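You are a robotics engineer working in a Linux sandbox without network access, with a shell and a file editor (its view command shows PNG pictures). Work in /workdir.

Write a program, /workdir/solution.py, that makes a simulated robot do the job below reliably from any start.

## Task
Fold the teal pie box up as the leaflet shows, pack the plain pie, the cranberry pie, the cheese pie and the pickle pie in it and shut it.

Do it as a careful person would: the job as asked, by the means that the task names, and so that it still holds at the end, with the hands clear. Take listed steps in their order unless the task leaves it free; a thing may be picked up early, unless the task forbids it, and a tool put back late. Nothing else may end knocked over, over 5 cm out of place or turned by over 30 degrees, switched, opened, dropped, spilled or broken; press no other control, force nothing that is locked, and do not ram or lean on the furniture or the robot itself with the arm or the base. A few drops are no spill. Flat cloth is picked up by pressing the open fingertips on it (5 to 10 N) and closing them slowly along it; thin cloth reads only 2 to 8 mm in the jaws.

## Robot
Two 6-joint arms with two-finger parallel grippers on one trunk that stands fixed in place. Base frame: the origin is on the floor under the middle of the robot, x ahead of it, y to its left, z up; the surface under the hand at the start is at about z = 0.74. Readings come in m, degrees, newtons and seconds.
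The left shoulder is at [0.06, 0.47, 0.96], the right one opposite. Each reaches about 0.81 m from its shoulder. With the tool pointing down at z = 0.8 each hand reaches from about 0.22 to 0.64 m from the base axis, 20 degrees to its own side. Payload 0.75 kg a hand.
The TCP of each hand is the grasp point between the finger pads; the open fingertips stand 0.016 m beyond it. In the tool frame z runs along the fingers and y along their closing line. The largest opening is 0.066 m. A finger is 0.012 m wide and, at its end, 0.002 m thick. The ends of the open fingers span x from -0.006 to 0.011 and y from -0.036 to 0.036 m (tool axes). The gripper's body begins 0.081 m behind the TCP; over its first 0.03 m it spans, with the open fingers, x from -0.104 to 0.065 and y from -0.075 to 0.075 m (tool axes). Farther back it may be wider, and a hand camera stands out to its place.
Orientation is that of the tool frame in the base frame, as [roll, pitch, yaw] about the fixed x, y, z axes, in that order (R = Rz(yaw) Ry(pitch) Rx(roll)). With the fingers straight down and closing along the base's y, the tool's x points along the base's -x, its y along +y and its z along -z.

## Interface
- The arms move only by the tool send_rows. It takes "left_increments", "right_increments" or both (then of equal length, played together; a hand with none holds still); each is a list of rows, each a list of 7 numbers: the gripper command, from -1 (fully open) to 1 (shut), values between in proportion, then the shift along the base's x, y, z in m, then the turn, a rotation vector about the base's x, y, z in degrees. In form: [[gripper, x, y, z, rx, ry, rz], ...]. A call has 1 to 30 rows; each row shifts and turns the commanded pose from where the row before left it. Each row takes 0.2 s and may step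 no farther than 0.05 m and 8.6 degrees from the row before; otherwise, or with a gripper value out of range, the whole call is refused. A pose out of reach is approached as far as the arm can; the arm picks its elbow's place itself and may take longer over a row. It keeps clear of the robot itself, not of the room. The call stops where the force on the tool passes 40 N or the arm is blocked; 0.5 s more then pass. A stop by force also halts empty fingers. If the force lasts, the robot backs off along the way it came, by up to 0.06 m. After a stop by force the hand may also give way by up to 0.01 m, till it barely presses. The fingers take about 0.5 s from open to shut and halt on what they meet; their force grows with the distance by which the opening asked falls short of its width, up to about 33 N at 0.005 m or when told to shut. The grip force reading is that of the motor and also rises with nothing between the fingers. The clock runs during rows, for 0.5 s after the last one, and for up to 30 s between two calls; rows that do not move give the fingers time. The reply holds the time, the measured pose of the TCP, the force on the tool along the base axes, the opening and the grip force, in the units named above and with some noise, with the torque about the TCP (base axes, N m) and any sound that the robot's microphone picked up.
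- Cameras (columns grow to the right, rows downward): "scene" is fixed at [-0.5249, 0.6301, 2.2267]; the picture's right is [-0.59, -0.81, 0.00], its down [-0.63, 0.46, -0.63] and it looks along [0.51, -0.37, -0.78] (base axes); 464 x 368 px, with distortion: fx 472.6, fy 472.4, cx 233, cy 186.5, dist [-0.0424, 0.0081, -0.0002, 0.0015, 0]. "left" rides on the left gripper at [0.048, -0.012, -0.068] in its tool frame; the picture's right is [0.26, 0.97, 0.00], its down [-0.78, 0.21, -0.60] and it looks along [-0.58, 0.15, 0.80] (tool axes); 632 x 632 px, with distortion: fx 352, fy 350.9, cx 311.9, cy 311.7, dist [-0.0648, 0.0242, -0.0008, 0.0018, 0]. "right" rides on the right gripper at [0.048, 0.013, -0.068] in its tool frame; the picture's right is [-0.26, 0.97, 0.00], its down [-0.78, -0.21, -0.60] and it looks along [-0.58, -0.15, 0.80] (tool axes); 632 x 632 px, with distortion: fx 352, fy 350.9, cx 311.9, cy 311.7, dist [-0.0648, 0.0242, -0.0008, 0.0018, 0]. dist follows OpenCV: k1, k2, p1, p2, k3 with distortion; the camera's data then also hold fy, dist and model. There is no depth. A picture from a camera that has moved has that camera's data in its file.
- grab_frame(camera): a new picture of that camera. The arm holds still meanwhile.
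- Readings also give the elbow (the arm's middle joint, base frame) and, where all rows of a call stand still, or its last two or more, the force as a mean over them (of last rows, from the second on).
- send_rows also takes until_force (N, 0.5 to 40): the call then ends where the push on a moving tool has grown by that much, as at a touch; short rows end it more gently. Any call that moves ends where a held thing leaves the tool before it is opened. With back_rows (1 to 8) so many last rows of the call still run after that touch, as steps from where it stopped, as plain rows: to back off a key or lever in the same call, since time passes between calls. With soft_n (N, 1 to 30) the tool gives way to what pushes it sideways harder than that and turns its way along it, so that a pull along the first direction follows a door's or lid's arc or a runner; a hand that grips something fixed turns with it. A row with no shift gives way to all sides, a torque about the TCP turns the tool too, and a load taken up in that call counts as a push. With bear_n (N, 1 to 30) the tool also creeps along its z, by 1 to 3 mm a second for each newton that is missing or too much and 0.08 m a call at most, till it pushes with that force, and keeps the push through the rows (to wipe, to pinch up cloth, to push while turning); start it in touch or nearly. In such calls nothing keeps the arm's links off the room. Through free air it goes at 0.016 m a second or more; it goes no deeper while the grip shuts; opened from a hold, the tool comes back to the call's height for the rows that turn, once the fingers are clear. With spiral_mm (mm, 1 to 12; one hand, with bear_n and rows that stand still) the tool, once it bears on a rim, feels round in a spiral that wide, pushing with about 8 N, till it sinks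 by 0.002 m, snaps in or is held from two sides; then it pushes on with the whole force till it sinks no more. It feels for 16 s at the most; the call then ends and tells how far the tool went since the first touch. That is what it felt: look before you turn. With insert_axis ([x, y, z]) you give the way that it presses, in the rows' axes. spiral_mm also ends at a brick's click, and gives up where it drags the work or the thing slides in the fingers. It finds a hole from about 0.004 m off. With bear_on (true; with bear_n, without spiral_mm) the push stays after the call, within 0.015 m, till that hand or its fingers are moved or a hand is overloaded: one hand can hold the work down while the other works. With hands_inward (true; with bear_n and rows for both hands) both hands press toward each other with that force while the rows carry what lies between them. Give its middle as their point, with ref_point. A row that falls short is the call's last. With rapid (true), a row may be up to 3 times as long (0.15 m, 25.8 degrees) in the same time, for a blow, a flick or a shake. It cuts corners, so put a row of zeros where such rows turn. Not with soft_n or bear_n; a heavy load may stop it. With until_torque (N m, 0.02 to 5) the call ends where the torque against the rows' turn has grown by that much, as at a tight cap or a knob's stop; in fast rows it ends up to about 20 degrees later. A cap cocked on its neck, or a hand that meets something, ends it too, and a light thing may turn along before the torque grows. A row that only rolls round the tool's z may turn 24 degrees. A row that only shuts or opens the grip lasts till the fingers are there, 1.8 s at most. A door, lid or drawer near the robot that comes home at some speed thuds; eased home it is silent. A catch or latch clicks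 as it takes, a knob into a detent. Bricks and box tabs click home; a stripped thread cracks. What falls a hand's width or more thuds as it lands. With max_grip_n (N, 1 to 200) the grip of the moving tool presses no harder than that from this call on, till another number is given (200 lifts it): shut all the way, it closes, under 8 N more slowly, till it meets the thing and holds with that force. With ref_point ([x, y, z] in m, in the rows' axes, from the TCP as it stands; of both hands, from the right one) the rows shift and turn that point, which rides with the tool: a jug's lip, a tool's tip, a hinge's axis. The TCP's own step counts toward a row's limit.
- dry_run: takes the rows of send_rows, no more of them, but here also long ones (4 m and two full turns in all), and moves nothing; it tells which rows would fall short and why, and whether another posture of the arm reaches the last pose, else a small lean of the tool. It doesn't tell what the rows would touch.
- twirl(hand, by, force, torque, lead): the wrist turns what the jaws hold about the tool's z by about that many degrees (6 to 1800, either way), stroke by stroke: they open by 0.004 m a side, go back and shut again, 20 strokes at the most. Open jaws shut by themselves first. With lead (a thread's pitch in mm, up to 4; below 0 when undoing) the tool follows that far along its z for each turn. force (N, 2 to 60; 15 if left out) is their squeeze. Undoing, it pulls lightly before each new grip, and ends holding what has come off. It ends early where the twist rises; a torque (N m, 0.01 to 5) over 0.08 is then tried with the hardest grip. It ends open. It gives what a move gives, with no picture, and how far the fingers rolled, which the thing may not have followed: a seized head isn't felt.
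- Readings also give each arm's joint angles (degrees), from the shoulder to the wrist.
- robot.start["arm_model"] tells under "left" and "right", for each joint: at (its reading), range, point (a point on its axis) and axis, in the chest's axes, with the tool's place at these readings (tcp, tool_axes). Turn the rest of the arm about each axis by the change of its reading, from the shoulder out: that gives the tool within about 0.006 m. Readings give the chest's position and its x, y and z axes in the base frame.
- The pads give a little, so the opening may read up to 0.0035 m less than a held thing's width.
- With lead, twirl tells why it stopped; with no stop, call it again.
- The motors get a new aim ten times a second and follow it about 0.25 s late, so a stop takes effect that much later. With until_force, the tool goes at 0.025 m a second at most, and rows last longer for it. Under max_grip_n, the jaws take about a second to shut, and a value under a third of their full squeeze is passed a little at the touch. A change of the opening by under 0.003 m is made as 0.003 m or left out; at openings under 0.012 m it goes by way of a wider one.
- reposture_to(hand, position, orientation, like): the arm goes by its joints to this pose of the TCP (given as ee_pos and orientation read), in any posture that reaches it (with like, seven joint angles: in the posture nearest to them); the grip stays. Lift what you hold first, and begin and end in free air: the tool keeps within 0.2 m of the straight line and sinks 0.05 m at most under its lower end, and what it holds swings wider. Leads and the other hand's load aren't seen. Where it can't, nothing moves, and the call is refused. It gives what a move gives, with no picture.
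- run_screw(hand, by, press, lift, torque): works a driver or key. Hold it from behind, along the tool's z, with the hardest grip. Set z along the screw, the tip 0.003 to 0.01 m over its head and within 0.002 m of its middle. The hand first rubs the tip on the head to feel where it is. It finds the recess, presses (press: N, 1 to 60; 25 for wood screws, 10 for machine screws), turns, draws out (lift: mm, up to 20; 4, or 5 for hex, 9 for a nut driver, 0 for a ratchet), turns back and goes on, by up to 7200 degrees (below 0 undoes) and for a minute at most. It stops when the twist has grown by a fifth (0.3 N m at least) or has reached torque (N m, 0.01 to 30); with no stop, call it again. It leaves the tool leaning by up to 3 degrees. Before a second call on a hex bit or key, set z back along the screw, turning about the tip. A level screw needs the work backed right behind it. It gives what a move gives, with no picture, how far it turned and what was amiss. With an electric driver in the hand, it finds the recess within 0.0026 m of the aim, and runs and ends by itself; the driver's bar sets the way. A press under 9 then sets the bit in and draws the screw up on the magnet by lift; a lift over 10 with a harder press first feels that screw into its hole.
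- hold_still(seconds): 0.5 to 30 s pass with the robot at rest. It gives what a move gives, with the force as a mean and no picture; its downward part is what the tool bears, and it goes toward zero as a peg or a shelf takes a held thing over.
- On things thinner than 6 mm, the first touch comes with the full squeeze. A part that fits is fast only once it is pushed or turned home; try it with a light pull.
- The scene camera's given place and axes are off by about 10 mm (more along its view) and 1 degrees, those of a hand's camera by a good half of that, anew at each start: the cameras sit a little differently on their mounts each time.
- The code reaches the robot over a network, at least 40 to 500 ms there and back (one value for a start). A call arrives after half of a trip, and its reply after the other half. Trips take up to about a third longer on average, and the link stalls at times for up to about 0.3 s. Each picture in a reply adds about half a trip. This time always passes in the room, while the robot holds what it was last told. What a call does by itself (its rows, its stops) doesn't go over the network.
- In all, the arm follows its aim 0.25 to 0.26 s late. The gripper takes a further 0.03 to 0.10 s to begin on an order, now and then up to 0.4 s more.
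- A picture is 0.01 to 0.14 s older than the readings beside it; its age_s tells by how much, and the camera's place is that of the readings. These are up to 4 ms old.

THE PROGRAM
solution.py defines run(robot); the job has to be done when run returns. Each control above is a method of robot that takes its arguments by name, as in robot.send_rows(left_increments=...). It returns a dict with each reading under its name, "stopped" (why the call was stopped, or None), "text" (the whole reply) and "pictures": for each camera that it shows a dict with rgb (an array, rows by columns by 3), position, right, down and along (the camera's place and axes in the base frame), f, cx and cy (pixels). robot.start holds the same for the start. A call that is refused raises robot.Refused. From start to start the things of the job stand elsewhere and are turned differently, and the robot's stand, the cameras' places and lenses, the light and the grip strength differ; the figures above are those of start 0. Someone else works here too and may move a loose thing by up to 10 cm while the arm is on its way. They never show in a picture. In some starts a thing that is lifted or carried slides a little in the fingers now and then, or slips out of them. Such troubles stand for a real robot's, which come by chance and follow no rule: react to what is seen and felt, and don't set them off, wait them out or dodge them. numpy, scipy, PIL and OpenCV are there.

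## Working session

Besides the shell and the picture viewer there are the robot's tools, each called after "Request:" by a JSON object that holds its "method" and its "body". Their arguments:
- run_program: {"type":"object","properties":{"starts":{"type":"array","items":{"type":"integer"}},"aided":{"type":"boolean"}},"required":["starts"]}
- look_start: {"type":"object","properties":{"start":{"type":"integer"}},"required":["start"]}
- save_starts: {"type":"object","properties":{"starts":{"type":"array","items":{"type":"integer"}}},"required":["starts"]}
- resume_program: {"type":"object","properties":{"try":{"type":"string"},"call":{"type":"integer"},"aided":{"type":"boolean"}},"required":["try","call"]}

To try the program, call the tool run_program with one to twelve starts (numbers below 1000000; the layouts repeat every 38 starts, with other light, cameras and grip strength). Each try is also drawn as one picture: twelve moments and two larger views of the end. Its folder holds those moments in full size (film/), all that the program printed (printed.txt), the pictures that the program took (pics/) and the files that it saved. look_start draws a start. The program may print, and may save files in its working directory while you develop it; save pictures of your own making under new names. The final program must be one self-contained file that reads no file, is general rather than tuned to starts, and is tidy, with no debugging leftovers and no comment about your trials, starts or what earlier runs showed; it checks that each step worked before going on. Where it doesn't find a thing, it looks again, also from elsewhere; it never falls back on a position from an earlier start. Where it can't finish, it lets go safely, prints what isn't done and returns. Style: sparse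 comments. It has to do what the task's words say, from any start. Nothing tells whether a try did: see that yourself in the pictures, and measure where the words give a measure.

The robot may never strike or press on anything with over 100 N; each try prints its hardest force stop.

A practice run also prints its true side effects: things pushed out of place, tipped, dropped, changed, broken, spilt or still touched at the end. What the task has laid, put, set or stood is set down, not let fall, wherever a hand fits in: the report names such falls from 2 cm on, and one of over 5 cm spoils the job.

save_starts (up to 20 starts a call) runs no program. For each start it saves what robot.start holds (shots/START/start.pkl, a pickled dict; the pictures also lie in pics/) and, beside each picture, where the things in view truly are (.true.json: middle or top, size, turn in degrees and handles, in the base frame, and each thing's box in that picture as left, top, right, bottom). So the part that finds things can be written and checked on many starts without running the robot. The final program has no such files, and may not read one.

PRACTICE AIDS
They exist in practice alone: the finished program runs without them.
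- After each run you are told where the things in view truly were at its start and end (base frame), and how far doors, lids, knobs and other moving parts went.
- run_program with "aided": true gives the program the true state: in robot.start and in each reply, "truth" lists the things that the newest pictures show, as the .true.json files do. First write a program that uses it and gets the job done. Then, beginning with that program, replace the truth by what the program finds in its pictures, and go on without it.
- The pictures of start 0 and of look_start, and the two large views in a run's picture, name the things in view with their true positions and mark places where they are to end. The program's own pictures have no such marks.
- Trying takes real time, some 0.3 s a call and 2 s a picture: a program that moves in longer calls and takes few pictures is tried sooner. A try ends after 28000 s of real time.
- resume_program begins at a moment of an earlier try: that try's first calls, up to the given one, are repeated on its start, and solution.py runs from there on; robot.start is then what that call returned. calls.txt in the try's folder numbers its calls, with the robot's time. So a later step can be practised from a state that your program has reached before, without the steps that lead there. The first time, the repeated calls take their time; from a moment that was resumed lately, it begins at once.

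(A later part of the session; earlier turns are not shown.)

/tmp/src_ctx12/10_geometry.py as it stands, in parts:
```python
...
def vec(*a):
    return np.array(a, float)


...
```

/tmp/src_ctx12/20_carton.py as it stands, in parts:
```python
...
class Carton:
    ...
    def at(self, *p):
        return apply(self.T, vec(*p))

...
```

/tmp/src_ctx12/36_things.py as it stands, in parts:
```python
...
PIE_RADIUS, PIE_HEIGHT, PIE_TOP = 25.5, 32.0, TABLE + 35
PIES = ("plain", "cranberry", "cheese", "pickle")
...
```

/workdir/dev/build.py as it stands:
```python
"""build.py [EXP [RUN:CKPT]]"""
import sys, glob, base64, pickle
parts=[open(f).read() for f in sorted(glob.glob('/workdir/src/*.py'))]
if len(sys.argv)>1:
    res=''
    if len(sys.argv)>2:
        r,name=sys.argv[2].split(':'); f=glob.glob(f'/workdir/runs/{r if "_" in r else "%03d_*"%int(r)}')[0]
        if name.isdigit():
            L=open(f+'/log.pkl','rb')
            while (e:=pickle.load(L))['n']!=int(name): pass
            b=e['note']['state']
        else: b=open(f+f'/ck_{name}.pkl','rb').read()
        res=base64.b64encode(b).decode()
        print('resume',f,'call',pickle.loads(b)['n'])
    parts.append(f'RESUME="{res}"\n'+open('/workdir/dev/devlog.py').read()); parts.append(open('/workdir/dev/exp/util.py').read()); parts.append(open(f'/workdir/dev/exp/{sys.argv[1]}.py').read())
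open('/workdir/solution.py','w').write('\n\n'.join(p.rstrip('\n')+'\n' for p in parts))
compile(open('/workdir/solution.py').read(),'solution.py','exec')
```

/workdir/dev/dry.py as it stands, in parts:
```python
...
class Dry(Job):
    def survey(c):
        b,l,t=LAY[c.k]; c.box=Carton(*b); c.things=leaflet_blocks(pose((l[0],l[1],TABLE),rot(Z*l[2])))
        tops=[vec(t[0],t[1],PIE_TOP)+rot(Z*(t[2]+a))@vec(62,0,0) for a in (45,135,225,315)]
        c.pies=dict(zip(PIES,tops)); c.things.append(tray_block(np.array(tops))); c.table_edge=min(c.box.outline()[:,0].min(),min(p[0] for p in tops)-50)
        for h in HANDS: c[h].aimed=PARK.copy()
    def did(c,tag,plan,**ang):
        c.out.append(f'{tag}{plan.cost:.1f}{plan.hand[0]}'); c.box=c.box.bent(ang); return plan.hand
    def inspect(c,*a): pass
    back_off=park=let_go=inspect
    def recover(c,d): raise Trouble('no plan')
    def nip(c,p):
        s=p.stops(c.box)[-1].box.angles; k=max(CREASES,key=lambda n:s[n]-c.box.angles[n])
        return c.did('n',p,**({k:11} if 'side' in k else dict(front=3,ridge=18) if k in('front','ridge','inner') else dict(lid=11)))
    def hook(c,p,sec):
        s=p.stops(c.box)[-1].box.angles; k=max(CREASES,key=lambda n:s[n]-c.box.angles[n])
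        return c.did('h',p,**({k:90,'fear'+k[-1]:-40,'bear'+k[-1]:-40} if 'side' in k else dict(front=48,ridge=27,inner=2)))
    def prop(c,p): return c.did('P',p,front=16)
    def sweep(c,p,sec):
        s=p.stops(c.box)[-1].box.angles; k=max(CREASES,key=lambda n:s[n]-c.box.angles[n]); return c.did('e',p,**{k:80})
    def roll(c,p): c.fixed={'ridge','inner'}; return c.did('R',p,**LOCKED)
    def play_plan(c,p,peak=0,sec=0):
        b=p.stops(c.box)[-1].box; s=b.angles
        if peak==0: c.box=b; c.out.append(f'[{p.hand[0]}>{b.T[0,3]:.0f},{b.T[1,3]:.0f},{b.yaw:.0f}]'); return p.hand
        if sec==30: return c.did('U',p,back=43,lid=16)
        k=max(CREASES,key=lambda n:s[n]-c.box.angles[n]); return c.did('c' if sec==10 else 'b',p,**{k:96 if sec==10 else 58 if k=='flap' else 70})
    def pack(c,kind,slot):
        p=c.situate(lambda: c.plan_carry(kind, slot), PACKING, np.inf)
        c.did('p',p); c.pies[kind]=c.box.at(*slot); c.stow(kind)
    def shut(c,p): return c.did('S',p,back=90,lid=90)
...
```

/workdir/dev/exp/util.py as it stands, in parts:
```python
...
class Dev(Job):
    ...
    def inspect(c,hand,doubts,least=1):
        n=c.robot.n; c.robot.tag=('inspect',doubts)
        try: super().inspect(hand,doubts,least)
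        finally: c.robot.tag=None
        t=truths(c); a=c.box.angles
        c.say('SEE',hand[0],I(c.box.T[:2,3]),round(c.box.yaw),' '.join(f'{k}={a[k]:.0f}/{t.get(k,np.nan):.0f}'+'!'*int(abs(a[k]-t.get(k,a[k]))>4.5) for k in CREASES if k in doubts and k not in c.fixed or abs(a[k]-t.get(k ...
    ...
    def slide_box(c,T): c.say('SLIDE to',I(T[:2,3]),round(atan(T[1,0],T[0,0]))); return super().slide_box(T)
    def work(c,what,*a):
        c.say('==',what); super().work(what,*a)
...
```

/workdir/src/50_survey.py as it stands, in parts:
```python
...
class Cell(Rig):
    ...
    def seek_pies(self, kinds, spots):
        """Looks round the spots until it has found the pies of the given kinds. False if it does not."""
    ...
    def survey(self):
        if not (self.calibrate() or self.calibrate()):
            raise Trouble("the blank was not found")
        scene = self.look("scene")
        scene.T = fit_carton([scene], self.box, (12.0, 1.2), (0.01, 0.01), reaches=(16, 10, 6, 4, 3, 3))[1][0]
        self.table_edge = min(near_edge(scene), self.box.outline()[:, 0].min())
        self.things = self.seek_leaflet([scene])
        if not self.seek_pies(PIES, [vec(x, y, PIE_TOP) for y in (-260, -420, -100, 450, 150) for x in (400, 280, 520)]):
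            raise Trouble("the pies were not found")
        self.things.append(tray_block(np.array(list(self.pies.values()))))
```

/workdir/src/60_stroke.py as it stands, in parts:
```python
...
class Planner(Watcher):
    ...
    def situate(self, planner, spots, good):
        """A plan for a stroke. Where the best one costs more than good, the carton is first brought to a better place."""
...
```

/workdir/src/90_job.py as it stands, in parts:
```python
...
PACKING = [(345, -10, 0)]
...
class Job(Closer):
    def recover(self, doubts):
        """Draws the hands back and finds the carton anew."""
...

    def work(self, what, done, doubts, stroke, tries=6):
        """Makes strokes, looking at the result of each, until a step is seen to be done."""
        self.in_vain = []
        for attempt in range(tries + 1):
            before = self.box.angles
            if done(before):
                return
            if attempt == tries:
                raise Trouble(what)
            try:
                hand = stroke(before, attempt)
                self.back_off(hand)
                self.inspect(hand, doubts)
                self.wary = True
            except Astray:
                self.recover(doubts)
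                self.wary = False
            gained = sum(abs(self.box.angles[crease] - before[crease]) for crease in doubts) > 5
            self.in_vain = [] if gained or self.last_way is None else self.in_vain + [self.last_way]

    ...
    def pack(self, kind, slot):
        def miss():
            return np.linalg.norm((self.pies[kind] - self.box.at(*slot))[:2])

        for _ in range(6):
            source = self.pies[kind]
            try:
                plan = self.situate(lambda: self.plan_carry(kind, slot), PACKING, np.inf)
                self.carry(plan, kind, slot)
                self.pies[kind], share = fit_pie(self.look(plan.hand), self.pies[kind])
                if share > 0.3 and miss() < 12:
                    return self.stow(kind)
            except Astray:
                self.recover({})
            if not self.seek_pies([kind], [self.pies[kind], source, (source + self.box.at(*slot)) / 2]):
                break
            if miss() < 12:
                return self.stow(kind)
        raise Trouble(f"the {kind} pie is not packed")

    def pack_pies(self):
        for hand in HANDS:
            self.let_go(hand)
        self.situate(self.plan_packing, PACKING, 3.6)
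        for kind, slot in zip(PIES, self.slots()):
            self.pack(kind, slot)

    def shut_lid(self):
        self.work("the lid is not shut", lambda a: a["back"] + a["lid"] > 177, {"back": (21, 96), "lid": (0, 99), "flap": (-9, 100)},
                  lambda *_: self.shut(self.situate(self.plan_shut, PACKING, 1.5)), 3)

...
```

```bash
cd /workdir && python3 - <<'E'
def sub(f,a,b,n=1):
    s=open(f).read(); assert s.count(a)>=1,(f,a); open(f,'w').write(s.replace(a,b,n))
f='src/90_job.py'
sub(f,'''            if not self.seek_pies([kind], [self.pies[kind], source, (source + self.box.at(*slot)) / 2]):
                break
''','''            if not self.seek_pies(list(self.pies), [self.pies[kind], source, self.box.at(*slot), *PIE_SPOTS]):
                break
''')
sub(f,'''        self.situate(self.plan_packing, PACKING, 3.6)
''','''        try:
            self.seek_pies(PIES, [np.mean(list(self.pies.values()), 0), *self.pies.values()])
            self.situate(self.plan_packing, PACKING, 3.6)
        except Astray:
            self.recover({})
''')
sub(f,'def work(self, what, done, doubts, stroke, tries=6):','def work(self, what, done, doubts, stroke, tries=6, looks=1):')
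sub(f,'self.inspect(hand, doubts)\n','self.inspect(hand, doubts, looks)\n')
sub(f,'PACKING, 1.5)), 3)','PACKING, 1.5)), 3, 2)')
sub('src/50_survey.py','[vec(x, y, PIE_TOP) for y in (-260, -420, -100, 450, 150) for x in (400, 280, 520)]','PIE_SPOTS')
sub('src/50_survey.py','SIGHT = ','PIE_SPOTS = [vec(x, y, PIE_TOP) for y in (-260, -420, -100, 450, 150) for x in (400, 280, 520)]\nSIGHT = ')
sub('dev/dry.py','back_off=park=let_go=inspect','back_off=park=let_go=seek_pies=inspect')
sub('dev/exp/util.py','def work(c,what,*a):','def work(c,what,*a):')
E
(timeout 570 python3 dev/dry.py 22 26 > /tmp/d22.txt 2>&1 & timeout 570 python3 dev/dry.py 25 > /tmp/d25.txt 2>&1; wait; cat /tmp/d22.txt /tmp/d25.txt | cut -c1-420)
```

```text
22 [368 179 159] [l>340,160,159] n2.1l [l>295,140,159] h1.9r [l>340,120,148] n2.5l h2.8l e1.2l e1.2l P1.3l h0.9l R0.9l [l>381,174,148] [l>400,146,99] [l>390,114,49] [l>360,100,0] e1.1l [l>385,-20,0] e1.5l n0.9l U1.6l [l>355,40,0] b1.1l c0.8l b0.9l [l>400,60,-8] c1.4l b0.8l [l>340,0,-0] p3.4r p2.8r p3.0r p2.8r S0.4l 159s
26 [387 136 164] [l>280,140,164] n2.0l h2.1r [l>385,100,-156] n1.8r h2.4r [l>430,80,-164] e1.5l e1.1l P1.2l h1.1l R1.1l [l>375,140,-164] [l>375,140,131] [l>375,140,65] [l>375,140,-0] [l>385,40,-0] e1.1l e1.4l n1.0l U1.3l [l>355,40,-0] b1.0l c0.8l b0.9l [l>400,60,-8] c1.4l b0.8l [l>340,0,-0] p3.4r p3.0r p3.3r p2.8r S0.4l 136s
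25 [ 403  220 -159] [l>295,240,-159] n1.8l h1.4l [l>370,200,-148] n1.6r h1.9r [l>400,200,-156] e4.0l [l>329,237,-156] [l>373,229,136] [l>382,185,68] [l>345,160,-0] [l>385,80,-0] e1.2r P0.9r h0.8r [l>385,40,-8] R0.9r e1.2l e1.5l n0.8l U1.3l [l>370,60,0] b1.2l c0.9l b1.0l c1.5l b0.8l [l>340,0,0] p3.4r p2.7r p2.7r p2.5r S0.4l 135s
```

```bash
cd /workdir && python3 dev/build.py full
```

```text
(no output)
```

Request:
{"method": "run_program", "body": {"starts": [22,25,26,2,4,6,7,10,13,17,28,30], "aided": true}}

```text
start 22: the program ran to its end; ended at 369 s after 125 calls; force stops 0; side effects: none; picture: runs/076_start22/film.png
truly, at the start (base frame, m): teal pie box middle [0.369, 0.179, 0.741], turned 159.0 degrees; plain pie middle [0.257, -0.305, 0.76], turned -51.0 degrees; teal pie box inside top [0.368, 0.178, 0.743], turned 159.0 degrees; cranberry pie middle [0.312, -0.373, 0.76], turned -11.0 degrees; cheese pie middle [0.326, -0.25, 0.76], turned 29.0 degrees; pickle pie middle [0.381, -0.318, 0.76], turned 69.0 degrees; teal pie box lid middle [0.287, -0.029, 0.741], turned to 0.0 degrees (shut 90.0, open 0.0); teal pie box right lid wing middle [0.193, 0.005, 0.741], turned to 0.0 degrees (shut 90.0, open 0.0); teal pie box back wall middle [0.327, 0.073, 0.741], turned to -0.0 degrees (shut 90.0, open 0.0); teal pie box left lid wing middle [0.378, -0.068, 0.741], turned to 0.0 degrees (shut 90.0, open 0.0); teal pie box lid flap middle [0.249, -0.126, 0.741], turned to 0.0 degrees (shut 90.0, open 0.0); teal pie box right back ear middle [0.226, 0.113, 0.741], turned to 0.0 degrees (shut 90.0, open 0.0); teal pie box left back ear middle [0.428, 0.034, 0.741], turned to 0.0 degrees (shut 90.0, open 0.0); pie tray middle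 [0.319, -0.312, 0.744], turned -51.0 degrees; teal pie box right side middle [0.267, 0.219, 0.741], turned to 0.0 degrees (shut 90.0, open 0.0); teal pie box left side middle [0.47, 0.139, 0.741], turned to 0.0 degrees (shut 90.0, open 0.0)
truly, at the end (base frame, m): teal pie box middle [0.322, 0.173, 0.742], turned 160.0 degrees; plain pie middle [0.257, -0.305, 0.76], turned -51.0 degrees; teal pie box inside top [0.321, 0.172, 0.743], turned 160.0 degrees; cranberry pie middle [0.312, -0.373, 0.76], turned -11.0 degrees; cheese pie middle [0.326, -0.25, 0.76], turned 29.0 degrees; pickle pie middle [0.381, -0.318, 0.76], turned 69.0 degrees; teal pie box inner wall middle [0.378, 0.329, 0.742], turned to -0.0 degrees (shut 90.0, open 0.0); teal pie box wall top middle [0.37, 0.305, 0.742], turned to -0.0 degrees (shut 90.0, open 0.0); teal pie box right front ear middle [0.259, 0.32, 0.742], turned to 0.0 degrees (shut 90.0, open 0.0); pie tray middle [0.319, -0.312, 0.744], turned -51.0 degrees; teal pie box front wall middle [0.361, 0.281, 0.742], turned to 0.0 degrees (shut 90.0, open 0.0); teal pie box left front ear middle [0.456, 0.243, 0.765], turned to -35.2 degrees (shut 90.0, open 0.0)
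truly, parts that move: teal pie box lid turns from 90 (shut) to 0 (open) degrees: 0 at the start, 0 to 0 on the way, 0 at the end; teal pie box right lid wing turns from 90 (shut) to 0 (open) degrees: 0 at the start, 0 to 0 on the way, 0 at the end; teal pie box back wall turns from 90 (shut) to 0 (open) degrees: -0 at the start, -0 to -0 on the way, -0 at the end; teal pie box left lid wing turns from 90 (shut) to 0 (open) degrees: 0 at the start, 0 to 0 on the way, 0 at the end; teal pie box lid flap turns from 90 (shut) to 0 (open) degrees: 0 at the start, 0 to 0 on the way, 0 at the end; teal pie box right back ear turns from 90 (shut) to 0 (open) degrees: 0 at the start, 0 to 0 on the way, 0 at the end; teal pie box left back ear turns from 90 (shut) to 0 (open) degrees: 0 at the start, -64.4 to 0 on the way, -35.2 at the end; teal pie box right side turns from 90 (shut) to 0 (open) degrees: 0 at the start, 0 to 0 on the way, 0 at the end

start 25: the program ran to its end; ended at 2102 s after 718 calls; force stops 0; side effects: none; picture: runs/076_start25/film.png
truly, at the start (base frame, m): teal pie box middle [0.403, 0.22, 0.741], turned -159.0 degrees; plain pie middle [0.389, -0.195, 0.76], turned -171.0 degrees; teal pie box inside top [0.404, 0.219, 0.743], turned -159.0 degrees; cranberry pie middle [0.302, -0.208, 0.76], turned -131.0 degrees; cheese pie middle [0.403, -0.281, 0.76], turned -91.0 degrees; pickle pie middle [0.316, -0.295, 0.76], turned -51.0 degrees; pie tray middle [0.353, -0.245, 0.744], turned -171.0 degrees; teal pie box right back ear middle [0.341, 0.076, 0.741], turned to 0.0 degrees (shut 90.0, open 0.0); teal pie box right lid wing middle [0.39, -0.027, 0.741], turned to 0.0 degrees (shut 90.0, open 0.0); teal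 pie box back wall middle [0.444, 0.113, 0.741], turned to -0.0 degrees (shut 90.0, open 0.0); teal pie box lid middle [0.482, 0.011, 0.741], turned to 0.0 degrees (shut 90.0, open 0.0); teal pie box right side middle [0.301, 0.182, 0.741], turned to 0.0 degrees (shut 90.0, open 0.0); teal pie box lid flap middle [0.518, -0.087, 0.741], turned to 0.0 degrees (shut 90.0, open 0.0); teal pie box left back ear middle [0.545, 0.152, 0.741], turned to 0.0 degrees (shut 90.0, open 0.0); teal pie box left lid wing middle [0.576, 0.043, 0.741], turned to 0.0 degrees (shut 90.0, open 0.0); teal pie box right front ear middle [0.26, 0.291, 0.741], turned to -0.0 degrees (shut 90.0, open 0.0)
truly, at the end (base frame, m): pie tray middle [0.353, -0.245, 0.744], turned -171.0 degrees
truly, parts that move: teal pie box right back ear turns from 90 (shut) to 0 (open) degrees: 0 at the start, -27.9 to 133.1 on the way, 90 at the end; teal pie box right lid wing turns from 90 (shut) to 0 (open) degrees: 0 at the start, 0 to 170 on the way, 100.5 at the end; teal pie box back wall turns from 90 (shut) to 0 (open) degrees: -0 at the start, -0.2 to 90.6 on the way, 89.7 at the end; teal pie box lid turns from 90 (shut) to 0 (open) degrees: 0 at the start, -0.4 to 92.5 on the way, 92.5 at the end; teal pie box right side turns from 90 (shut) to 0 (open) degrees: 0 at the start, 0 to 146.6 on the way, 89.4 at the end; teal pie box lid flap turns from 90 (shut) to 0 (open) degrees: 0 at the start, -13 to 120.2 on the way, 87.7 at the end; teal pie box left back ear turns from 90 (shut) to 0 (open) degrees: 0 at the start, -32.2 to 135.5 on the way, 89.5 at the end; teal pie box left lid wing turns from 90 (shut) to 0 (open) degrees: 0 at the start, 0 to 169 on the way, 100.5 at the end

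start 26: the program ran to its end; ended at 2080 s after 673 calls; force stops 1, the hardest at 40 N; side effects: none; picture: runs/076_start26/film.png
truly, at the start (base frame, m): teal pie box middle [0.387, 0.136, 0.741], turned 164.0 degrees; plain pie middle [0.242, -0.389, 0.76], turned -8.0 degrees; teal pie box inside top [0.386, 0.134, 0.743], turned 164.0 degrees; cranberry pie middle [0.329, -0.402, 0.76], turned 32.0 degrees; cheese pie middle [0.255, -0.302, 0.76], turned 72.0 degrees; pickle pie middle [0.342, -0.315, 0.76], turned 112.0 degrees; pie tray middle [0.292, -0.352, 0.744], turned -8.0 degrees; teal pie box right back ear middle [0.25, 0.058, 0.741], turned to 0.0 degrees (shut 90.0, open 0.0); teal pie box back wall middle [0.354, 0.026, 0.741], turned to -0.0 degrees (shut 90.0, open 0.0); teal pie box right lid wing middle [0.227, -0.053, 0.741], turned to 0.0 degrees (shut 90.0, open 0.0); teal pie box lid middle [0.324, -0.079, 0.741], turned to 0.0 degrees (shut 90.0, open 0.0); teal pie box right side middle [0.282, 0.167, 0.741], turned to 0.0 degrees (shut 90.0, open 0.0); teal pie box left back ear middle [0.459, -0.004, 0.741], turned to 0.0 degrees (shut 90.0, open 0.0); teal pie box left lid wing middle [0.418, -0.11, 0.741], turned to 0.0 degrees (shut 90.0, open 0.0); teal pie box lid flap middle [0.294, -0.179, 0.741], turned to 0.0 degrees (shut 90.0, open 0.0); teal pie box left side middle [0.492, 0.105, 0.741], turned to 0.0 degrees (shut 90.0, open 0.0)
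truly, at the end (base frame, m): pie tray middle [0.292, -0.352, 0.744], turned -8.0 degrees
truly, parts that move: teal pie box right back ear turns from 90 (shut) to 0 (open) degrees: 0 at the start, -35.1 to 134.6 on the way, 90.5 at the end; teal pie box back wall turns from 90 (shut) to 0 (open) degrees: -0 at the start, -0.2 to 90.6 on the way, 89.8 at the end; teal pie box right lid wing turns from 90 (shut) to 0 (open) degrees: 0 at the start, 0 to 162.8 on the way, 96.4 at the end; teal pie box lid turns from 90 (shut) to 0 (open) degrees: 0 at the start, -0.1 to 92.4 on the way, 92.4 at the end; teal pie box right side turns from 90 (shut) to 0 (open) degrees: 0 at the start, 0 to 148.1 on the way, 89.4 at the end; teal pie box left back ear turns from 90 (shut) to 0 (open) degrees: 0 at the start, -15.8 to 133.6 on the way, 89.5 at the end; teal pie box left lid wing turns from 90 (shut) to 0 (open) degrees: 0 at the start, 0 to 163.6 on the way, 94.9 at the end; teal pie box lid flap turns from 90 (shut) to 0 (open) degrees: 0 at the start, -13.7 to 120.6 on the way, 87.8 at the end

start 2: the program ran to its end; ended at 2048 s after 651 calls; force stops 1, the hardest at 40 N; side effects: none; picture: runs/076_start2/film.png
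truly, at the start (base frame, m): teal pie box middle [0.469, 0.039, 0.741], turned 8.0 degrees; plain pie middle [0.446, -0.243, 0.76], turned 157.0 degrees; teal pie box inside top [0.469, 0.041, 0.743], turned 8.0 degrees; cranberry pie middle [0.365, -0.209, 0.76], turned -163.0 degrees; cheese pie middle [0.411, -0.324, 0.76], turned -123.0 degrees; pickle pie middle [0.33, -0.29, 0.76], turned -83.0 degrees; teal pie box left side middle [0.361, 0.023, 0.741], turned to 0.0 degrees (shut 90.0, open 0.0); teal pie box left back ear middle [0.345, 0.136, 0.741], turned to 0.0 degrees (shut 90.0, open 0.0); teal pie box back wall middle [0.452, 0.152, 0.741], turned to -0.0 degrees (shut 90.0, open 0.0); teal pie box left front ear middle [0.378, -0.092, 0.741], turned to -0.0 degrees (shut 90.0, open 0.0); teal pie box left lid wing middle [0.338, 0.249, 0.741], turned to 0.0 degrees (shut 90.0, open 0.0); teal pie box front wall middle [0.486, -0.074, 0.741], turned to -0.0 degrees (shut 90.0, open 0.0); teal pie box lid middle [0.437, 0.26, 0.741], turned to 0.0 degrees (shut 90.0, open 0.0); teal pie box wall top middle [0.49, -0.099, 0.741], turned to 0.0 degrees (shut 90.0, open 0.0); teal pie box right side middle [0.577, 0.055, 0.741], turned to 0.0 degrees (shut 90.0, open 0.0); pie tray middle [0.388, -0.266, 0.744], turned 157.0 degrees
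truly, at the end (base frame, m): pie tray middle [0.388, -0.266, 0.744], turned 157.0 degrees
truly, parts that move: teal pie box left side turns from 90 (shut) to 0 (open) degrees: 0 at the start, 0 to 152.8 on the way, 89.4 at the end; teal pie box left back ear turns from 90 (shut) to 0 (open) degrees: 0 at the start, -53.1 to 135.8 on the way, 89.5 at the end; teal pie box back wall turns from 90 (shut) to 0 (open) degrees: -0 at the start, -0.1 to 90.6 on the way, 89.7 at the end; teal pie box left front ear turns from 90 (shut) to 0 (open) degrees: -0 at the start, -53.1 to 140.6 on the way, 89.6 at the end; teal pie box left lid wing turns from 90 (shut) to 0 (open) degrees: 0 at the start, 0 to 161.6 on the way, 92.9 at the end; teal pie box front wall turns from 90 (shut) to 0 (open) degrees: -0 at the start, -1.4 to 92.8 on the way, 89.5 at the end; teal pie box lid turns from 90 (shut) to 0 (open) degrees: 0 at the start, 0 to 92.5 on the way, 92.5 at the end; teal pie box wall top turns from 90 (shut) to 0 (open) degrees: 0 at the start, 0 to 97.9 on the way, 79.6 at the end

start 4: the program ran to its end; ended at 1810 s after 616 calls; force stops 1, the hardest at 40 N; side effects: none; picture: runs/076_start4/film.png
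truly, at the start (base frame, m): teal pie box middle [0.39, 0.18, 0.741], turned -23.0 degrees; plain pie middle [0.435, -0.146, 0.76], turned -125.0 degrees; teal pie box inside top [0.391, 0.181, 0.743], turned -23.0 degrees; cranberry pie middle [0.385, -0.218, 0.76], turned -85.0 degrees; cheese pie middle [0.507, -0.197, 0.76], turned -45.0 degrees; pickle pie middle [0.457, -0.269, 0.76], turned -5.0 degrees; pie tray middle [0.446, -0.207, 0.744], turned -125.0 degrees; teal pie box front wall middle [0.345, 0.075, 0.741], turned to -0.0 degrees (shut 90.0, open 0.0); teal pie box wall top middle [0.335, 0.051, 0.741], turned to 0.0 degrees (shut 90.0, open 0.0); teal pie box inner wall middle [0.325, 0.027, 0.741], turned to 0.0 degrees (shut 90.0, open 0.0); teal pie box left front ear middle [0.244, 0.115, 0.741], turned to -0.0 degrees (shut 90.0, open 0.0); teal pie box left side middle [0.29, 0.222, 0.741], turned to 0.0 degrees (shut 90.0, open 0.0); teal pie box right front ear middle [0.445, 0.029, 0.741], turned to -0.0 degrees (shut 90.0, open 0.0); teal pie box right side middle [0.491, 0.137, 0.741], turned to 0.0 degrees (shut 90.0, open 0.0); teal pie box back wall middle [0.435, 0.285, 0.741], turned to -0.0 degrees (shut 90.0, open 0.0); teal pie box left back ear middle [0.335, 0.327, 0.741], turned to 0.0 degrees (shut 90.0, open 0.0)
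truly, at the end (base frame, m): 
truly, parts that move: teal pie box front wall turns from 90 (shut) to 0 (open) degrees: -0 at the start, -0.2 to 91.2 on the way, 89.5 at the end; teal pie box wall top turns from 90 (shut) to 0 (open) degrees: 0 at the start, 0 to 98.5 on the way, 79.7 at the end; teal pie box inner wall turns from 90 (shut) to 0 (open) degrees: 0 at the start, 0 to 109.2 on the way, 99.2 at the end; teal pie box left front ear turns from 90 (shut) to 0 (open) degrees: -0 at the start, -42.5 to 146.2 on the way, 89.6 at the end; teal pie box left side turns from 90 (shut) to 0 (open) degrees: 0 at the start, 0 to 149.9 on the way, 89.4 at the end; teal pie box right front ear turns from 90 (shut) to 0 (open) degrees: -0 at the start, -60.8 to 134 on the way, 89.6 at the end; teal pie box right side turns from 90 (shut) to 0 (open) degrees: 0 at the start, 0 to 155.2 on the way, 89.4 at the end; teal pie box back wall turns from 90 (shut) to 0 (open) degrees: -0 at the start, -0 to 90.6 on the way, 89.7 at the end

start 6: the program ran to its end; ended at 2209 s after 771 calls; force stops 3, the hardest at 53 N; side effects: none; picture: runs/076_start6/film.png
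truly, at the start (base frame, m): teal pie box middle [0.478, 0.069, 0.741], turned -24.0 degrees; plain pie middle [0.489, -0.232, 0.76], turned -122.0 degrees; teal pie box inside top [0.479, 0.071, 0.743], turned -24.0 degrees; cranberry pie middle [0.442, -0.307, 0.76], turned -82.0 degrees; cheese pie middle [0.563, -0.279, 0.76], turned -42.0 degrees; pickle pie middle [0.516, -0.354, 0.76], turned -2.0 degrees; teal pie box left front ear middle [0.331, 0.008, 0.741], turned to -0.0 degrees (shut 90.0, open 0.0); teal pie box left side middle [0.379, 0.114, 0.741], turned to 0.0 degrees (shut 90.0, open 0.0); teal pie box front wall middle [0.431, -0.035, 0.741], turned to -0.0 degrees (shut 90.0, open 0.0); teal pie box wall top middle [0.421, -0.058, 0.741], turned to 0.0 degrees (shut 90.0, open 0.0); teal pie box inner wall middle [0.41, -0.082, 0.741], turned to 0.0 degrees (shut 90.0, open 0.0); pie tray middle [0.502, -0.293, 0.744], turned -122.0 degrees; teal pie box left back ear middle [0.425, 0.218, 0.741], turned to 0.0 degrees (shut 90.0, open 0.0); teal pie box right front ear middle [0.53, -0.082, 0.741], turned to -0.0 degrees (shut 90.0, open 0.0); teal pie box back wall middle [0.525, 0.174, 0.741], turned to -0.0 degrees (shut 90.0, open 0.0); teal pie box right side middle [0.578, 0.025, 0.741], turned to 0.0 degrees (shut 90.0, open 0.0)
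truly, at the end (base frame, m): teal pie box inside top [0.336, -0.007, 0.743], turned 0.0 degrees; pie tray middle [0.502, -0.293, 0.744], turned -122.0 degrees
truly, parts that move: teal pie box left front ear turns from 90 (shut) to 0 (open) degrees: -0 at the start, -40.8 to 142.8 on the way, 89.6 at the end; teal pie box left side turns from 90 (shut) to 0 (open) degrees: 0 at the start, 0 to 149.5 on the way, 89.4 at the end; teal pie box front wall turns from 90 (shut) to 0 (open) degrees: -0 at the start, -4.3 to 92.3 on the way, 89.5 at the end; teal pie box wall top turns from 90 (shut) to 0 (open) degrees: 0 at the start, 0 to 98.5 on the way, 79.5 at the end; teal pie box inner wall turns from 90 (shut) to 0 (open) degrees: 0 at the start, 0 to 110.2 on the way, 99.5 at the end; teal pie box left back ear turns from 90 (shut) to 0 (open) degrees: 0 at the start, -40.7 to 138.4 on the way, 89.5 at the end; teal pie box right front ear turns from 90 (shut) to 0 (open) degrees: -0 at the start, -43.3 to 134.5 on the way, 89.9 at the end; teal pie box back wall turns from 90 (shut) to 0 (open) degrees: -0 at the start, -0.5 to 90.6 on the way, 89.7 at the end

start 7: the program ran to its end; ended at 2346 s after 739 calls; force stops 4, the hardest at 40 N; side effects: none; picture: runs/076_start7/film.png
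truly, at the start (base frame, m): teal pie box middle [0.349, 0.091, 0.741], turned -19.0 degrees; plain pie middle [0.41, -0.274, 0.76], turned 152.0 degrees; teal pie box inside top [0.35, 0.093, 0.743], turned -19.0 degrees; cranberry pie middle [0.332, -0.233, 0.76], turned -168.0 degrees; cheese pie middle [0.369, -0.352, 0.76], turned -128.0 degrees; pickle pie middle [0.291, -0.311, 0.76], turned -88.0 degrees; teal pie box front wall middle [0.311, -0.017, 0.741], turned to -0.0 degrees (shut 90.0, open 0.0); teal pie box wall top middle [0.302, -0.041, 0.741], turned to 0.0 degrees (shut 90.0, open 0.0); teal pie box right front ear middle [0.413, -0.055, 0.741], turned to -0.0 degrees (shut 90.0, open 0.0); teal pie box right side middle [0.452, 0.055, 0.741], turned to 0.0 degrees (shut 90.0, open 0.0); teal pie box inner wall middle [0.294, -0.065, 0.741], turned to 0.0 degrees (shut 90.0, open 0.0); teal pie box left front ear middle [0.207, 0.017, 0.741], turned to -0.0 degrees (shut 90.0, open 0.0); teal pie box left side middle [0.246, 0.128, 0.741], turned to 0.0 degrees (shut 90.0, open 0.0); teal pie box back wall middle [0.387, 0.199, 0.741], turned to -0.0 degrees (shut 90.0, open 0.0); pie tray middle [0.35, -0.292, 0.744], turned 152.0 degrees; teal pie box right back ear middle [0.49, 0.162, 0.741], turned to 0.0 degrees (shut 90.0, open 0.0)
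truly, at the end (base frame, m): teal pie box middle [0.332, -0.006, 0.741], turned -2.0 degrees; pie tray middle [0.35, -0.292, 0.744], turned 152.0 degrees
truly, parts that move: teal pie box front wall turns from 90 (shut) to 0 (open) degrees: -0 at the start, -1.8 to 93.5 on the way, 89.5 at the end; teal pie box wall top turns from 90 (shut) to 0 (open) degrees: 0 at the start, 0 to 97.9 on the way, 79.7 at the end; teal pie box right front ear turns from 90 (shut) to 0 (open) degrees: -0 at the start, -30.9 to 130.3 on the way, 89.9 at the end; teal pie box right side turns from 90 (shut) to 0 (open) degrees: 0 at the start, 0 to 147.2 on the way, 89.4 at the end; teal pie box inner wall turns from 90 (shut) to 0 (open) degrees: 0 at the start, 0 to 109.7 on the way, 99.3 at the end; teal pie box left front ear turns from 90 (shut) to 0 (open) degrees: -0 at the start, -45.1 to 136 on the way, 89.6 at the end; teal pie box left side turns from 90 (shut) to 0 (open) degrees: 0 at the start, 0 to 150.6 on the way, 89.4 at the end; teal pie box back wall turns from 90 (shut) to 0 (open) degrees: -0 at the start, -0.1 to 90.6 on the way, 89.7 at the end

start 10: the program ran to its end; ended at 1586 s after 554 calls; force stops 0; side effects: none; picture: runs/076_start10/film.png
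truly, at the start (base frame, m): teal pie box middle [0.394, 0.15, 0.741], turned 37.0 degrees; plain pie middle [0.312, -0.317, 0.76], turned -13.0 degrees; teal pie box inside top [0.393, 0.151, 0.743], turned 37.0 degrees; cranberry pie middle [0.397, -0.337, 0.76], turned 27.0 degrees; cheese pie middle [0.331, -0.231, 0.76], turned 67.0 degrees; pickle pie middle [0.417, -0.251, 0.76], turned 107.0 degrees; pie tray middle [0.364, -0.284, 0.744], turned -13.0 degrees; teal pie box left side middle [0.306, 0.084, 0.741], turned to 0.0 degrees (shut 90.0, open 0.0); teal pie box left front ear middle [0.377, -0.009, 0.741], turned to -0.0 degrees (shut 90.0, open 0.0); teal pie box front wall middle [0.462, 0.058, 0.741], turned to -0.0 degrees (shut 90.0, open 0.0); teal pie box wall top middle [0.478, 0.037, 0.741], turned to -0.0 degrees (shut 90.0, open 0.0); teal pie box inner wall middle [0.493, 0.017, 0.741], turned to 0.0 degrees (shut 90.0, open 0.0); teal pie box left back ear middle [0.238, 0.175, 0.741], turned to 0.0 degrees (shut 90.0, open 0.0); teal pie box back wall middle [0.325, 0.241, 0.741], turned to -0.0 degrees (shut 90.0, open 0.0); teal pie box right side middle [0.481, 0.215, 0.741], turned to 0.0 degrees (shut 90.0, open 0.0); teal pie box right front ear middle [0.551, 0.122, 0.741], turned to -0.0 degrees (shut 90.0, open 0.0)
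truly, at the end (base frame, m): teal pie box inside top [0.338, -0.004, 0.743], turned 0.0 degrees; pie tray middle [0.364, -0.284, 0.744], turned -13.0 degrees
truly, parts that move: teal pie box left side turns from 90 (shut) to 0 (open) degrees: 0 at the start, 0 to 153.6 on the way, 89.4 at the end; teal pie box left front ear turns from 90 (shut) to 0 (open) degrees: -0 at the start, -55.8 to 138.4 on the way, 89.6 at the end; teal pie box front wall turns from 90 (shut) to 0 (open) degrees: -0 at the start, -0 to 90.7 on the way, 89.5 at the end; teal pie box wall top turns from 90 (shut) to 0 (open) degrees: -0 at the start, -0 to 98.2 on the way, 79.4 at the end; teal pie box inner wall turns from 90 (shut) to 0 (open) degrees: 0 at the start, 0 to 108.6 on the way, 99.6 at the end; teal pie box left back ear turns from 90 (shut) to 0 (open) degrees: 0 at the start, -55.8 to 134.4 on the way, 89.5 at the end; teal pie box back wall turns from 90 (shut) to 0 (open) degrees: -0 at the start, -0 to 90.6 on the way, 89.7 at the end; teal pie box right side turns from 90 (shut) to 0 (open) degrees: 0 at the start, 0 to 153.4 on the way, 89.4 at the end

start 13: the program ran to its end; ended at 1842 s after 604 calls; force stops 1, the hardest at 40 N; side effects: none; picture: runs/076_start13/film.png
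truly, at the start (base frame, m): teal pie box middle [0.326, 0.171, 0.741], turned -14.0 degrees; plain pie middle [0.502, -0.214, 0.76], turned 119.0 degrees; teal pie box inside top [0.327, 0.173, 0.743], turned -14.0 degrees; cranberry pie middle [0.46, -0.137, 0.76], turned 159.0 degrees; cheese pie middle [0.425, -0.256, 0.76], turned -161.0 degrees; pickle pie middle [0.382, -0.179, 0.76], turned -121.0 degrees; teal pie box front wall middle [0.298, 0.06, 0.741], turned to -0.0 degrees (shut 90.0, open 0.0); teal pie box wall top middle [0.291, 0.035, 0.741], turned to -0.0 degrees (shut 90.0, open 0.0); teal pie box right front ear middle [0.403, 0.031, 0.741], turned to -0.0 degrees (shut 90.0, open 0.0); teal pie box inner wall middle [0.285, 0.011, 0.741], turned to 0.0 degrees (shut 90.0, open 0.0); teal pie box right side middle [0.432, 0.144, 0.741], turned to 0.0 degrees (shut 90.0, open 0.0); teal pie box left front ear middle [0.192, 0.085, 0.741], turned to -0.0 degrees (shut 90.0, open 0.0); teal pie box left side middle [0.22, 0.198, 0.741], turned to 0.0 degrees (shut 90.0, open 0.0); teal pie box back wall middle [0.354, 0.282, 0.741], turned to -0.0 degrees (shut 90.0, open 0.0); teal pie box right back ear middle [0.46, 0.254, 0.741], turned to 0.0 degrees (shut 90.0, open 0.0); pie tray middle [0.442, -0.197, 0.744], turned 119.0 degrees
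truly, at the end (base frame, m): 
truly, parts that move: teal pie box front wall turns from 90 (shut) to 0 (open) degrees: -0 at the start, -0.1 to 90.7 on the way, 89.5 at the end; teal pie box wall top turns from 90 (shut) to 0 (open) degrees: -0 at the start, -0 to 98.2 on the way, 79.4 at the end; teal pie box right front ear turns from 90 (shut) to 0 (open) degrees: -0 at the start, -71.6 to 134.2 on the way, 89.6 at the end; teal pie box inner wall turns from 90 (shut) to 0 (open) degrees: 0 at the start, 0 to 109.3 on the way, 99.5 at the end; teal pie box right side turns from 90 (shut) to 0 (open) degrees: 0 at the start, 0 to 158.5 on the way, 89.4 at the end; teal pie box left front ear turns from 90 (shut) to 0 (open) degrees: -0 at the start, -62 to 140.7 on the way, 89.6 at the end; teal pie box left side turns from 90 (shut) to 0 (open) degrees: 0 at the start, 0 to 155.5 on the way, 89.4 at the end; teal pie box back wall turns from 90 (shut) to 0 (open) degrees: -0 at the start, -0.2 to 90.6 on the way, 89.5 at the end

start 17: the program ran to its end; ended at 331 s after 101 calls; force stops 0; side effects: none; picture: runs/076_start17/film.png
truly, at the start (base frame, m): teal pie box middle [0.479, 0.143, 0.741], turned 9.0 degrees; plain pie middle [0.433, -0.188, 0.76], turned 137.0 degrees; teal pie box inside top [0.478, 0.144, 0.743], turned 9.0 degrees; cranberry pie middle [0.369, -0.127, 0.76], turned 177.0 degrees; cheese pie middle [0.372, -0.252, 0.76], turned -143.0 degrees; pickle pie middle [0.308, -0.191, 0.76], turned -103.0 degrees; teal pie box left side middle [0.371, 0.126, 0.741], turned to 0.0 degrees (shut 90.0, open 0.0); teal pie box left front ear middle [0.389, 0.011, 0.741], turned to -0.0 degrees (shut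 90.0, open 0.0); teal pie box left back ear middle [0.353, 0.238, 0.741], turned to 0.0 degrees (shut 90.0, open 0.0); pie tray middle [0.37, -0.19, 0.744], turned 137.0 degrees; teal pie box front wall middle [0.496, 0.03, 0.741], turned to -0.0 degrees (shut 90.0, open 0.0); teal pie box back wall middle [0.461, 0.256, 0.741], turned to -0.0 degrees (shut 90.0, open 0.0); teal pie box wall top middle [0.5, 0.004, 0.741], turned to 0.0 degrees (shut 90.0, open 0.0); teal pie box inner wall middle [0.504, -0.021, 0.741], turned to 0.0 degrees (shut 90.0, open 0.0); teal pie box left lid wing middle [0.345, 0.351, 0.741], turned to 0.0 degrees (shut 90.0, open 0.0); teal pie box right side middle [0.586, 0.16, 0.741], turned to 0.0 degrees (shut 90.0, open 0.0)
truly, at the end (base frame, m): teal pie box middle [0.365, 0.138, 0.742], turned 8.0 degrees; plain pie middle [0.433, -0.188, 0.76], turned 137.0 degrees; teal pie box inside top [0.365, 0.14, 0.743], turned 8.0 degrees; cranberry pie middle [0.369, -0.127, 0.76], turned 177.0 degrees; cheese pie middle [0.372, -0.252, 0.76], turned -143.0 degrees; pickle pie middle [0.308, -0.191, 0.76], turned -103.0 degrees; teal pie box lid flap middle [0.32, 0.463, 0.741], turned to 0.0 degrees (shut 90.0, open 0.0); teal pie box lid middle [0.334, 0.359, 0.742], turned to -0.0 degrees (shut 90.0, open 0.0); teal pie box right lid wing middle [0.432, 0.376, 0.742], turned to 0.0 degrees (shut 90.0, open 0.0); teal pie box left lid wing middle [0.235, 0.349, 0.742], turned to 0.0 degrees (shut 90.0, open 0.0); teal pie box right back ear middle [0.451, 0.258, 0.765], turned to -42.0 degrees (shut 90.0, open 0.0); teal pie box back wall middle [0.349, 0.251, 0.742], turned to 0.0 degrees (shut 90.0, open 0.0); teal pie box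 left back ear middle [0.241, 0.236, 0.742], turned to 0.0 degrees (shut 90.0, open 0.0)
truly, parts that move: teal pie box left side turns from 90 (shut) to 0 (open) degrees: 0 at the start, 0 to 0 on the way, 0 at the end; teal pie box left front ear turns from 90 (shut) to 0 (open) degrees: -0 at the start, -0 to -0 on the way, 0 at the end; teal pie box left back ear turns from 90 (shut) to 0 (open) degrees: 0 at the start, 0 to 0 on the way, 0 at the end; teal pie box front wall turns from 90 (shut) to 0 (open) degrees: -0 at the start, -0 to -0 on the way, 0 at the end; teal pie box back wall turns from 90 (shut) to 0 (open) degrees: -0 at the start, -0 to -0 on the way, 0 at the end; teal pie box wall top turns from 90 (shut) to 0 (open) degrees: 0 at the start, 0 to 0 on the way, -0 at the end; teal pie box inner wall turns from 90 (shut) to 0 (open) degrees: 0 at the start, 0 to 0 on the way, -0 at the end; teal pie box left lid wing turns from 90 (shut) to 0 (open) degrees: 0 at the start, 0 to 0 on the way, 0 at the end

start 28: the program ran to its end; ended at 2184 s after 748 calls; force stops 1, the hardest at 40 N; side effects: none; picture: runs/076_start28/film.png
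truly, at the start (base frame, m): teal pie box middle [0.324, 0.228, 0.741], turned -5.0 degrees; plain pie middle [0.44, -0.139, 0.76], turned -123.0 degrees; teal pie box inside top [0.324, 0.229, 0.743], turned -5.0 degrees; cranberry pie middle [0.392, -0.213, 0.76], turned -83.0 degrees; cheese pie middle [0.514, -0.188, 0.76], turned -43.0 degrees; pickle pie middle [0.465, -0.261, 0.76], turned -3.0 degrees; pie tray middle [0.453, -0.2, 0.744], turned -123.0 degrees; teal pie box wall top middle [0.311, 0.088, 0.741], turned to -0.0 degrees (shut 90.0, open 0.0); teal pie box front wall middle [0.314, 0.114, 0.741], turned to -0.0 degrees (shut 90.0, open 0.0); teal pie box inner wall middle [0.309, 0.063, 0.741], turned to 0.0 degrees (shut 90.0, open 0.0); teal pie box left front ear middle [0.205, 0.122, 0.741], turned to -0.0 degrees (shut 90.0, open 0.0); teal pie box left side middle [0.216, 0.238, 0.741], turned to 0.0 degrees (shut 90.0, open 0.0); teal pie box right front ear middle [0.422, 0.101, 0.741], turned to -0.0 degrees (shut 90.0, open 0.0); teal pie box right side middle [0.433, 0.217, 0.741], turned to 0.0 degrees (shut 90.0, open 0.0); teal pie box back wall middle [0.335, 0.341, 0.741], turned to -0.0 degrees (shut 90.0, open 0.0); teal pie box left back ear middle [0.227, 0.351, 0.741], turned to 0.0 degrees (shut 90.0, open 0.0)
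truly, at the end (base frame, m): 
truly, parts that move: teal pie box wall top turns from 90 (shut) to 0 (open) degrees: -0 at the start, -0 to 98.6 on the way, 79.6 at the end; teal pie box front wall turns from 90 (shut) to 0 (open) degrees: -0 at the start, -0 to 90.7 on the way, 89.5 at the end; teal pie box inner wall turns from 90 (shut) to 0 (open) degrees: 0 at the start, 0 to 109.2 on the way, 99.3 at the end; teal pie box left front ear turns from 90 (shut) to 0 (open) degrees: -0 at the start, -54.8 to 140.1 on the way, 89.6 at the end; teal pie box left side turns from 90 (shut) to 0 (open) degrees: 0 at the start, 0 to 153.3 on the way, 89.6 at the end; teal pie box right front ear turns from 90 (shut) to 0 (open) degrees: -0 at the start, -73.2 to 131.1 on the way, 89.6 at the end; teal pie box right side turns from 90 (shut) to 0 (open) degrees: 0 at the start, 0 to 159 on the way, 90 at the end; teal pie box back wall turns from 90 (shut) to 0 (open) degrees: -0 at the start, -1 to 90.6 on the way, 87.4 at the end

start 30: the program ran to its end; ended at 184 s after 78 calls; force stops 0; side effects: none; picture: runs/076_start30/film.png
truly, at the start (base frame, m): teal pie box middle [0.37, 0.001, 0.741], turned -29.0 degrees; plain pie middle [0.383, -0.295, 0.76], turned -174.0 degrees; teal pie box inside top [0.371, 0.002, 0.743], turned -29.0 degrees; cranberry pie middle [0.296, -0.304, 0.76], turned -134.0 degrees; cheese pie middle [0.393, -0.382, 0.76], turned -94.0 degrees; pickle pie middle [0.305, -0.391, 0.76], turned -54.0 degrees; teal pie box left front ear middle [0.219, -0.049, 0.741], turned to -0.0 degrees (shut 90.0, open 0.0); teal pie box left side middle [0.275, 0.054, 0.741], turned to 0.0 degrees (shut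 90.0, open 0.0); teal pie box front wall middle [0.315, -0.099, 0.741], turned to -0.0 degrees (shut 90.0, open 0.0); teal pie box wall top middle [0.303, -0.122, 0.741], turned to 0.0 degrees (shut 90.0, open 0.0); pie tray middle [0.344, -0.343, 0.744], turned -174.0 degrees; teal pie box inner wall middle [0.291, -0.144, 0.741], turned to 0.0 degrees (shut 90.0, open 0.0); teal pie box right front ear middle [0.41, -0.154, 0.741], turned to -0.0 degrees (shut 90.0, open 0.0); teal pie box left back ear middle [0.33, 0.153, 0.741], turned to 0.0 degrees (shut 90.0, open 0.0); teal pie box right side middle [0.466, -0.052, 0.741], turned to 0.0 degrees (shut 90.0, open 0.0); teal pie box back wall middle [0.425, 0.101, 0.741], turned to -0.0 degrees (shut 90.0, open 0.0)
truly, at the end (base frame, m): teal pie box middle [0.37, 0.001, 0.741], turned -29.0 degrees; plain pie middle [0.383, -0.295, 0.76], turned -174.0 degrees; teal pie box inside top [0.371, 0.002, 0.743], turned -29.0 degrees; cranberry pie middle [0.296, -0.304, 0.76], turned -134.0 degrees; cheese pie middle [0.393, -0.382, 0.76], turned -94.0 degrees; pickle pie middle [0.305, -0.391, 0.76], turned -54.0 degrees; pie tray middle [0.344, -0.343, 0.744], turned -174.0 degrees; teal pie box left lid wing middle [0.392, 0.247, 0.741], turned to 0.0 degrees (shut 90.0, open 0.0); teal pie box lid flap middle [0.528, 0.288, 0.741], turned to 0.0 degrees (shut 90.0, open 0.0)
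truly, parts that move: teal pie box left front ear turns from 90 (shut) to 0 (open) degrees: -0 at the start, -0 to -0 on the way, -0 at the end; teal pie box left side turns from 90 (shut) to 0 (open) degrees: 0 at the start, 0 to 0 on the way, 0 at the end; teal pie box front wall turns from 90 (shut) to 0 (open) degrees: -0 at the start, -0 to -0 on the way, -0 at the end; teal pie box wall top turns from 90 (shut) to 0 (open) degrees: 0 at the start, 0 to 0 on the way, 0 at the end; teal pie box inner wall turns from 90 (shut) to 0 (open) degrees: 0 at the start, 0 to 0 on the way, 0 at the end; teal pie box right front ear turns from 90 (shut) to 0 (open) degrees: -0 at the start, -0 to -0 on the way, -0 at the end; teal pie box left back ear turns from 90 (shut) to 0 (open) degrees: 0 at the start, 0 to 0 on the way, 0 at the end; teal pie box right side turns from 90 (shut) to 0 (open) degrees: 0 at the start, 0 to 0 on the way, 0 at the end
```

```bash
cd /workdir && for s in 22 17 30; do python3 dev/p.py 76 $s | cut -c1-200; done
```

```text
#### 076_start22
58 == the side- wall is not up
58 SLIDE to [310,180] 159
61 PLAN 0.36 l+0 at [-2,44,19]
69 SEE l [324,180] 160 || box=326,179,160
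69 PLAN 2.23 l+1 at [-121,1,22] hold [37,33]
86 drive True lag -2,0,-3 side-=34 box=324,177,160
89 SEE l [322,177] 160 side-=13/12 fear-=0/0 bear-=-0/0 || box=323,176,160
89 PLAN 2.19 l+1 at [-120,-3,25] hold [11,33]
112 peak side-=145 fear-=-23 bear-=-23 box=323,174,160 lag 2,0,-5
116 SEE l [319,175] 161 side-=93/93 fear-=-39/-35 bear-=-34/-35 || box=322,173,160
116 == the side+ wall is not up
116 SLIDE to [340,120] 148
117 RECOVER Astray: no free way for the right arm
117 FAILED folding up the sides Trouble(Astray('no free way for the right arm'))
125 END fear-=-35 box=322,173,160 real 518
#### 076_start17
41 == the side+ wall is not up
41 SLIDE to [325,160] 9
42 PLAN 0.44 l+0 at [2,47,20]
49 SEE l [366,147] 8 || box=369,142,8
49 PLAN 2.04 l-1 at [121,-1,21] hold [-46,-5]
66 drive True lag 3,-1,-4 side+=32 box=366,140,8
71 SEE l [363,141] 8 side+=14/12 fear+=1/0 bear+=0/0 || box=366,139,8
71 PLAN 1.07 l+1 at [120,3,25] hold [-46,-5]
74 moved l [-1.8 -8.3] -0.3
89 peak side+=145 fear+=-24 bear+=-24 box=366,138,8 lag -3,0,-7
95 SEE l [360,140] 8 side+=95/95 fear+=-43/-42 bear+=-41/-42 || box=365,138,8
95 == the side- wall is not up
95 SLIDE to [430,160] 24
96 RECOVER Astray: no free way for the right arm
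96 FAILED folding up the sides Trouble(Astray('no free way for the right arm'))
101 END bear+=-42 box=365,138,8 real 484
#### 076_start30
75 FAILED finding the things Trouble('the blank was not found')
78 END box=370,1,-29 real 162
```

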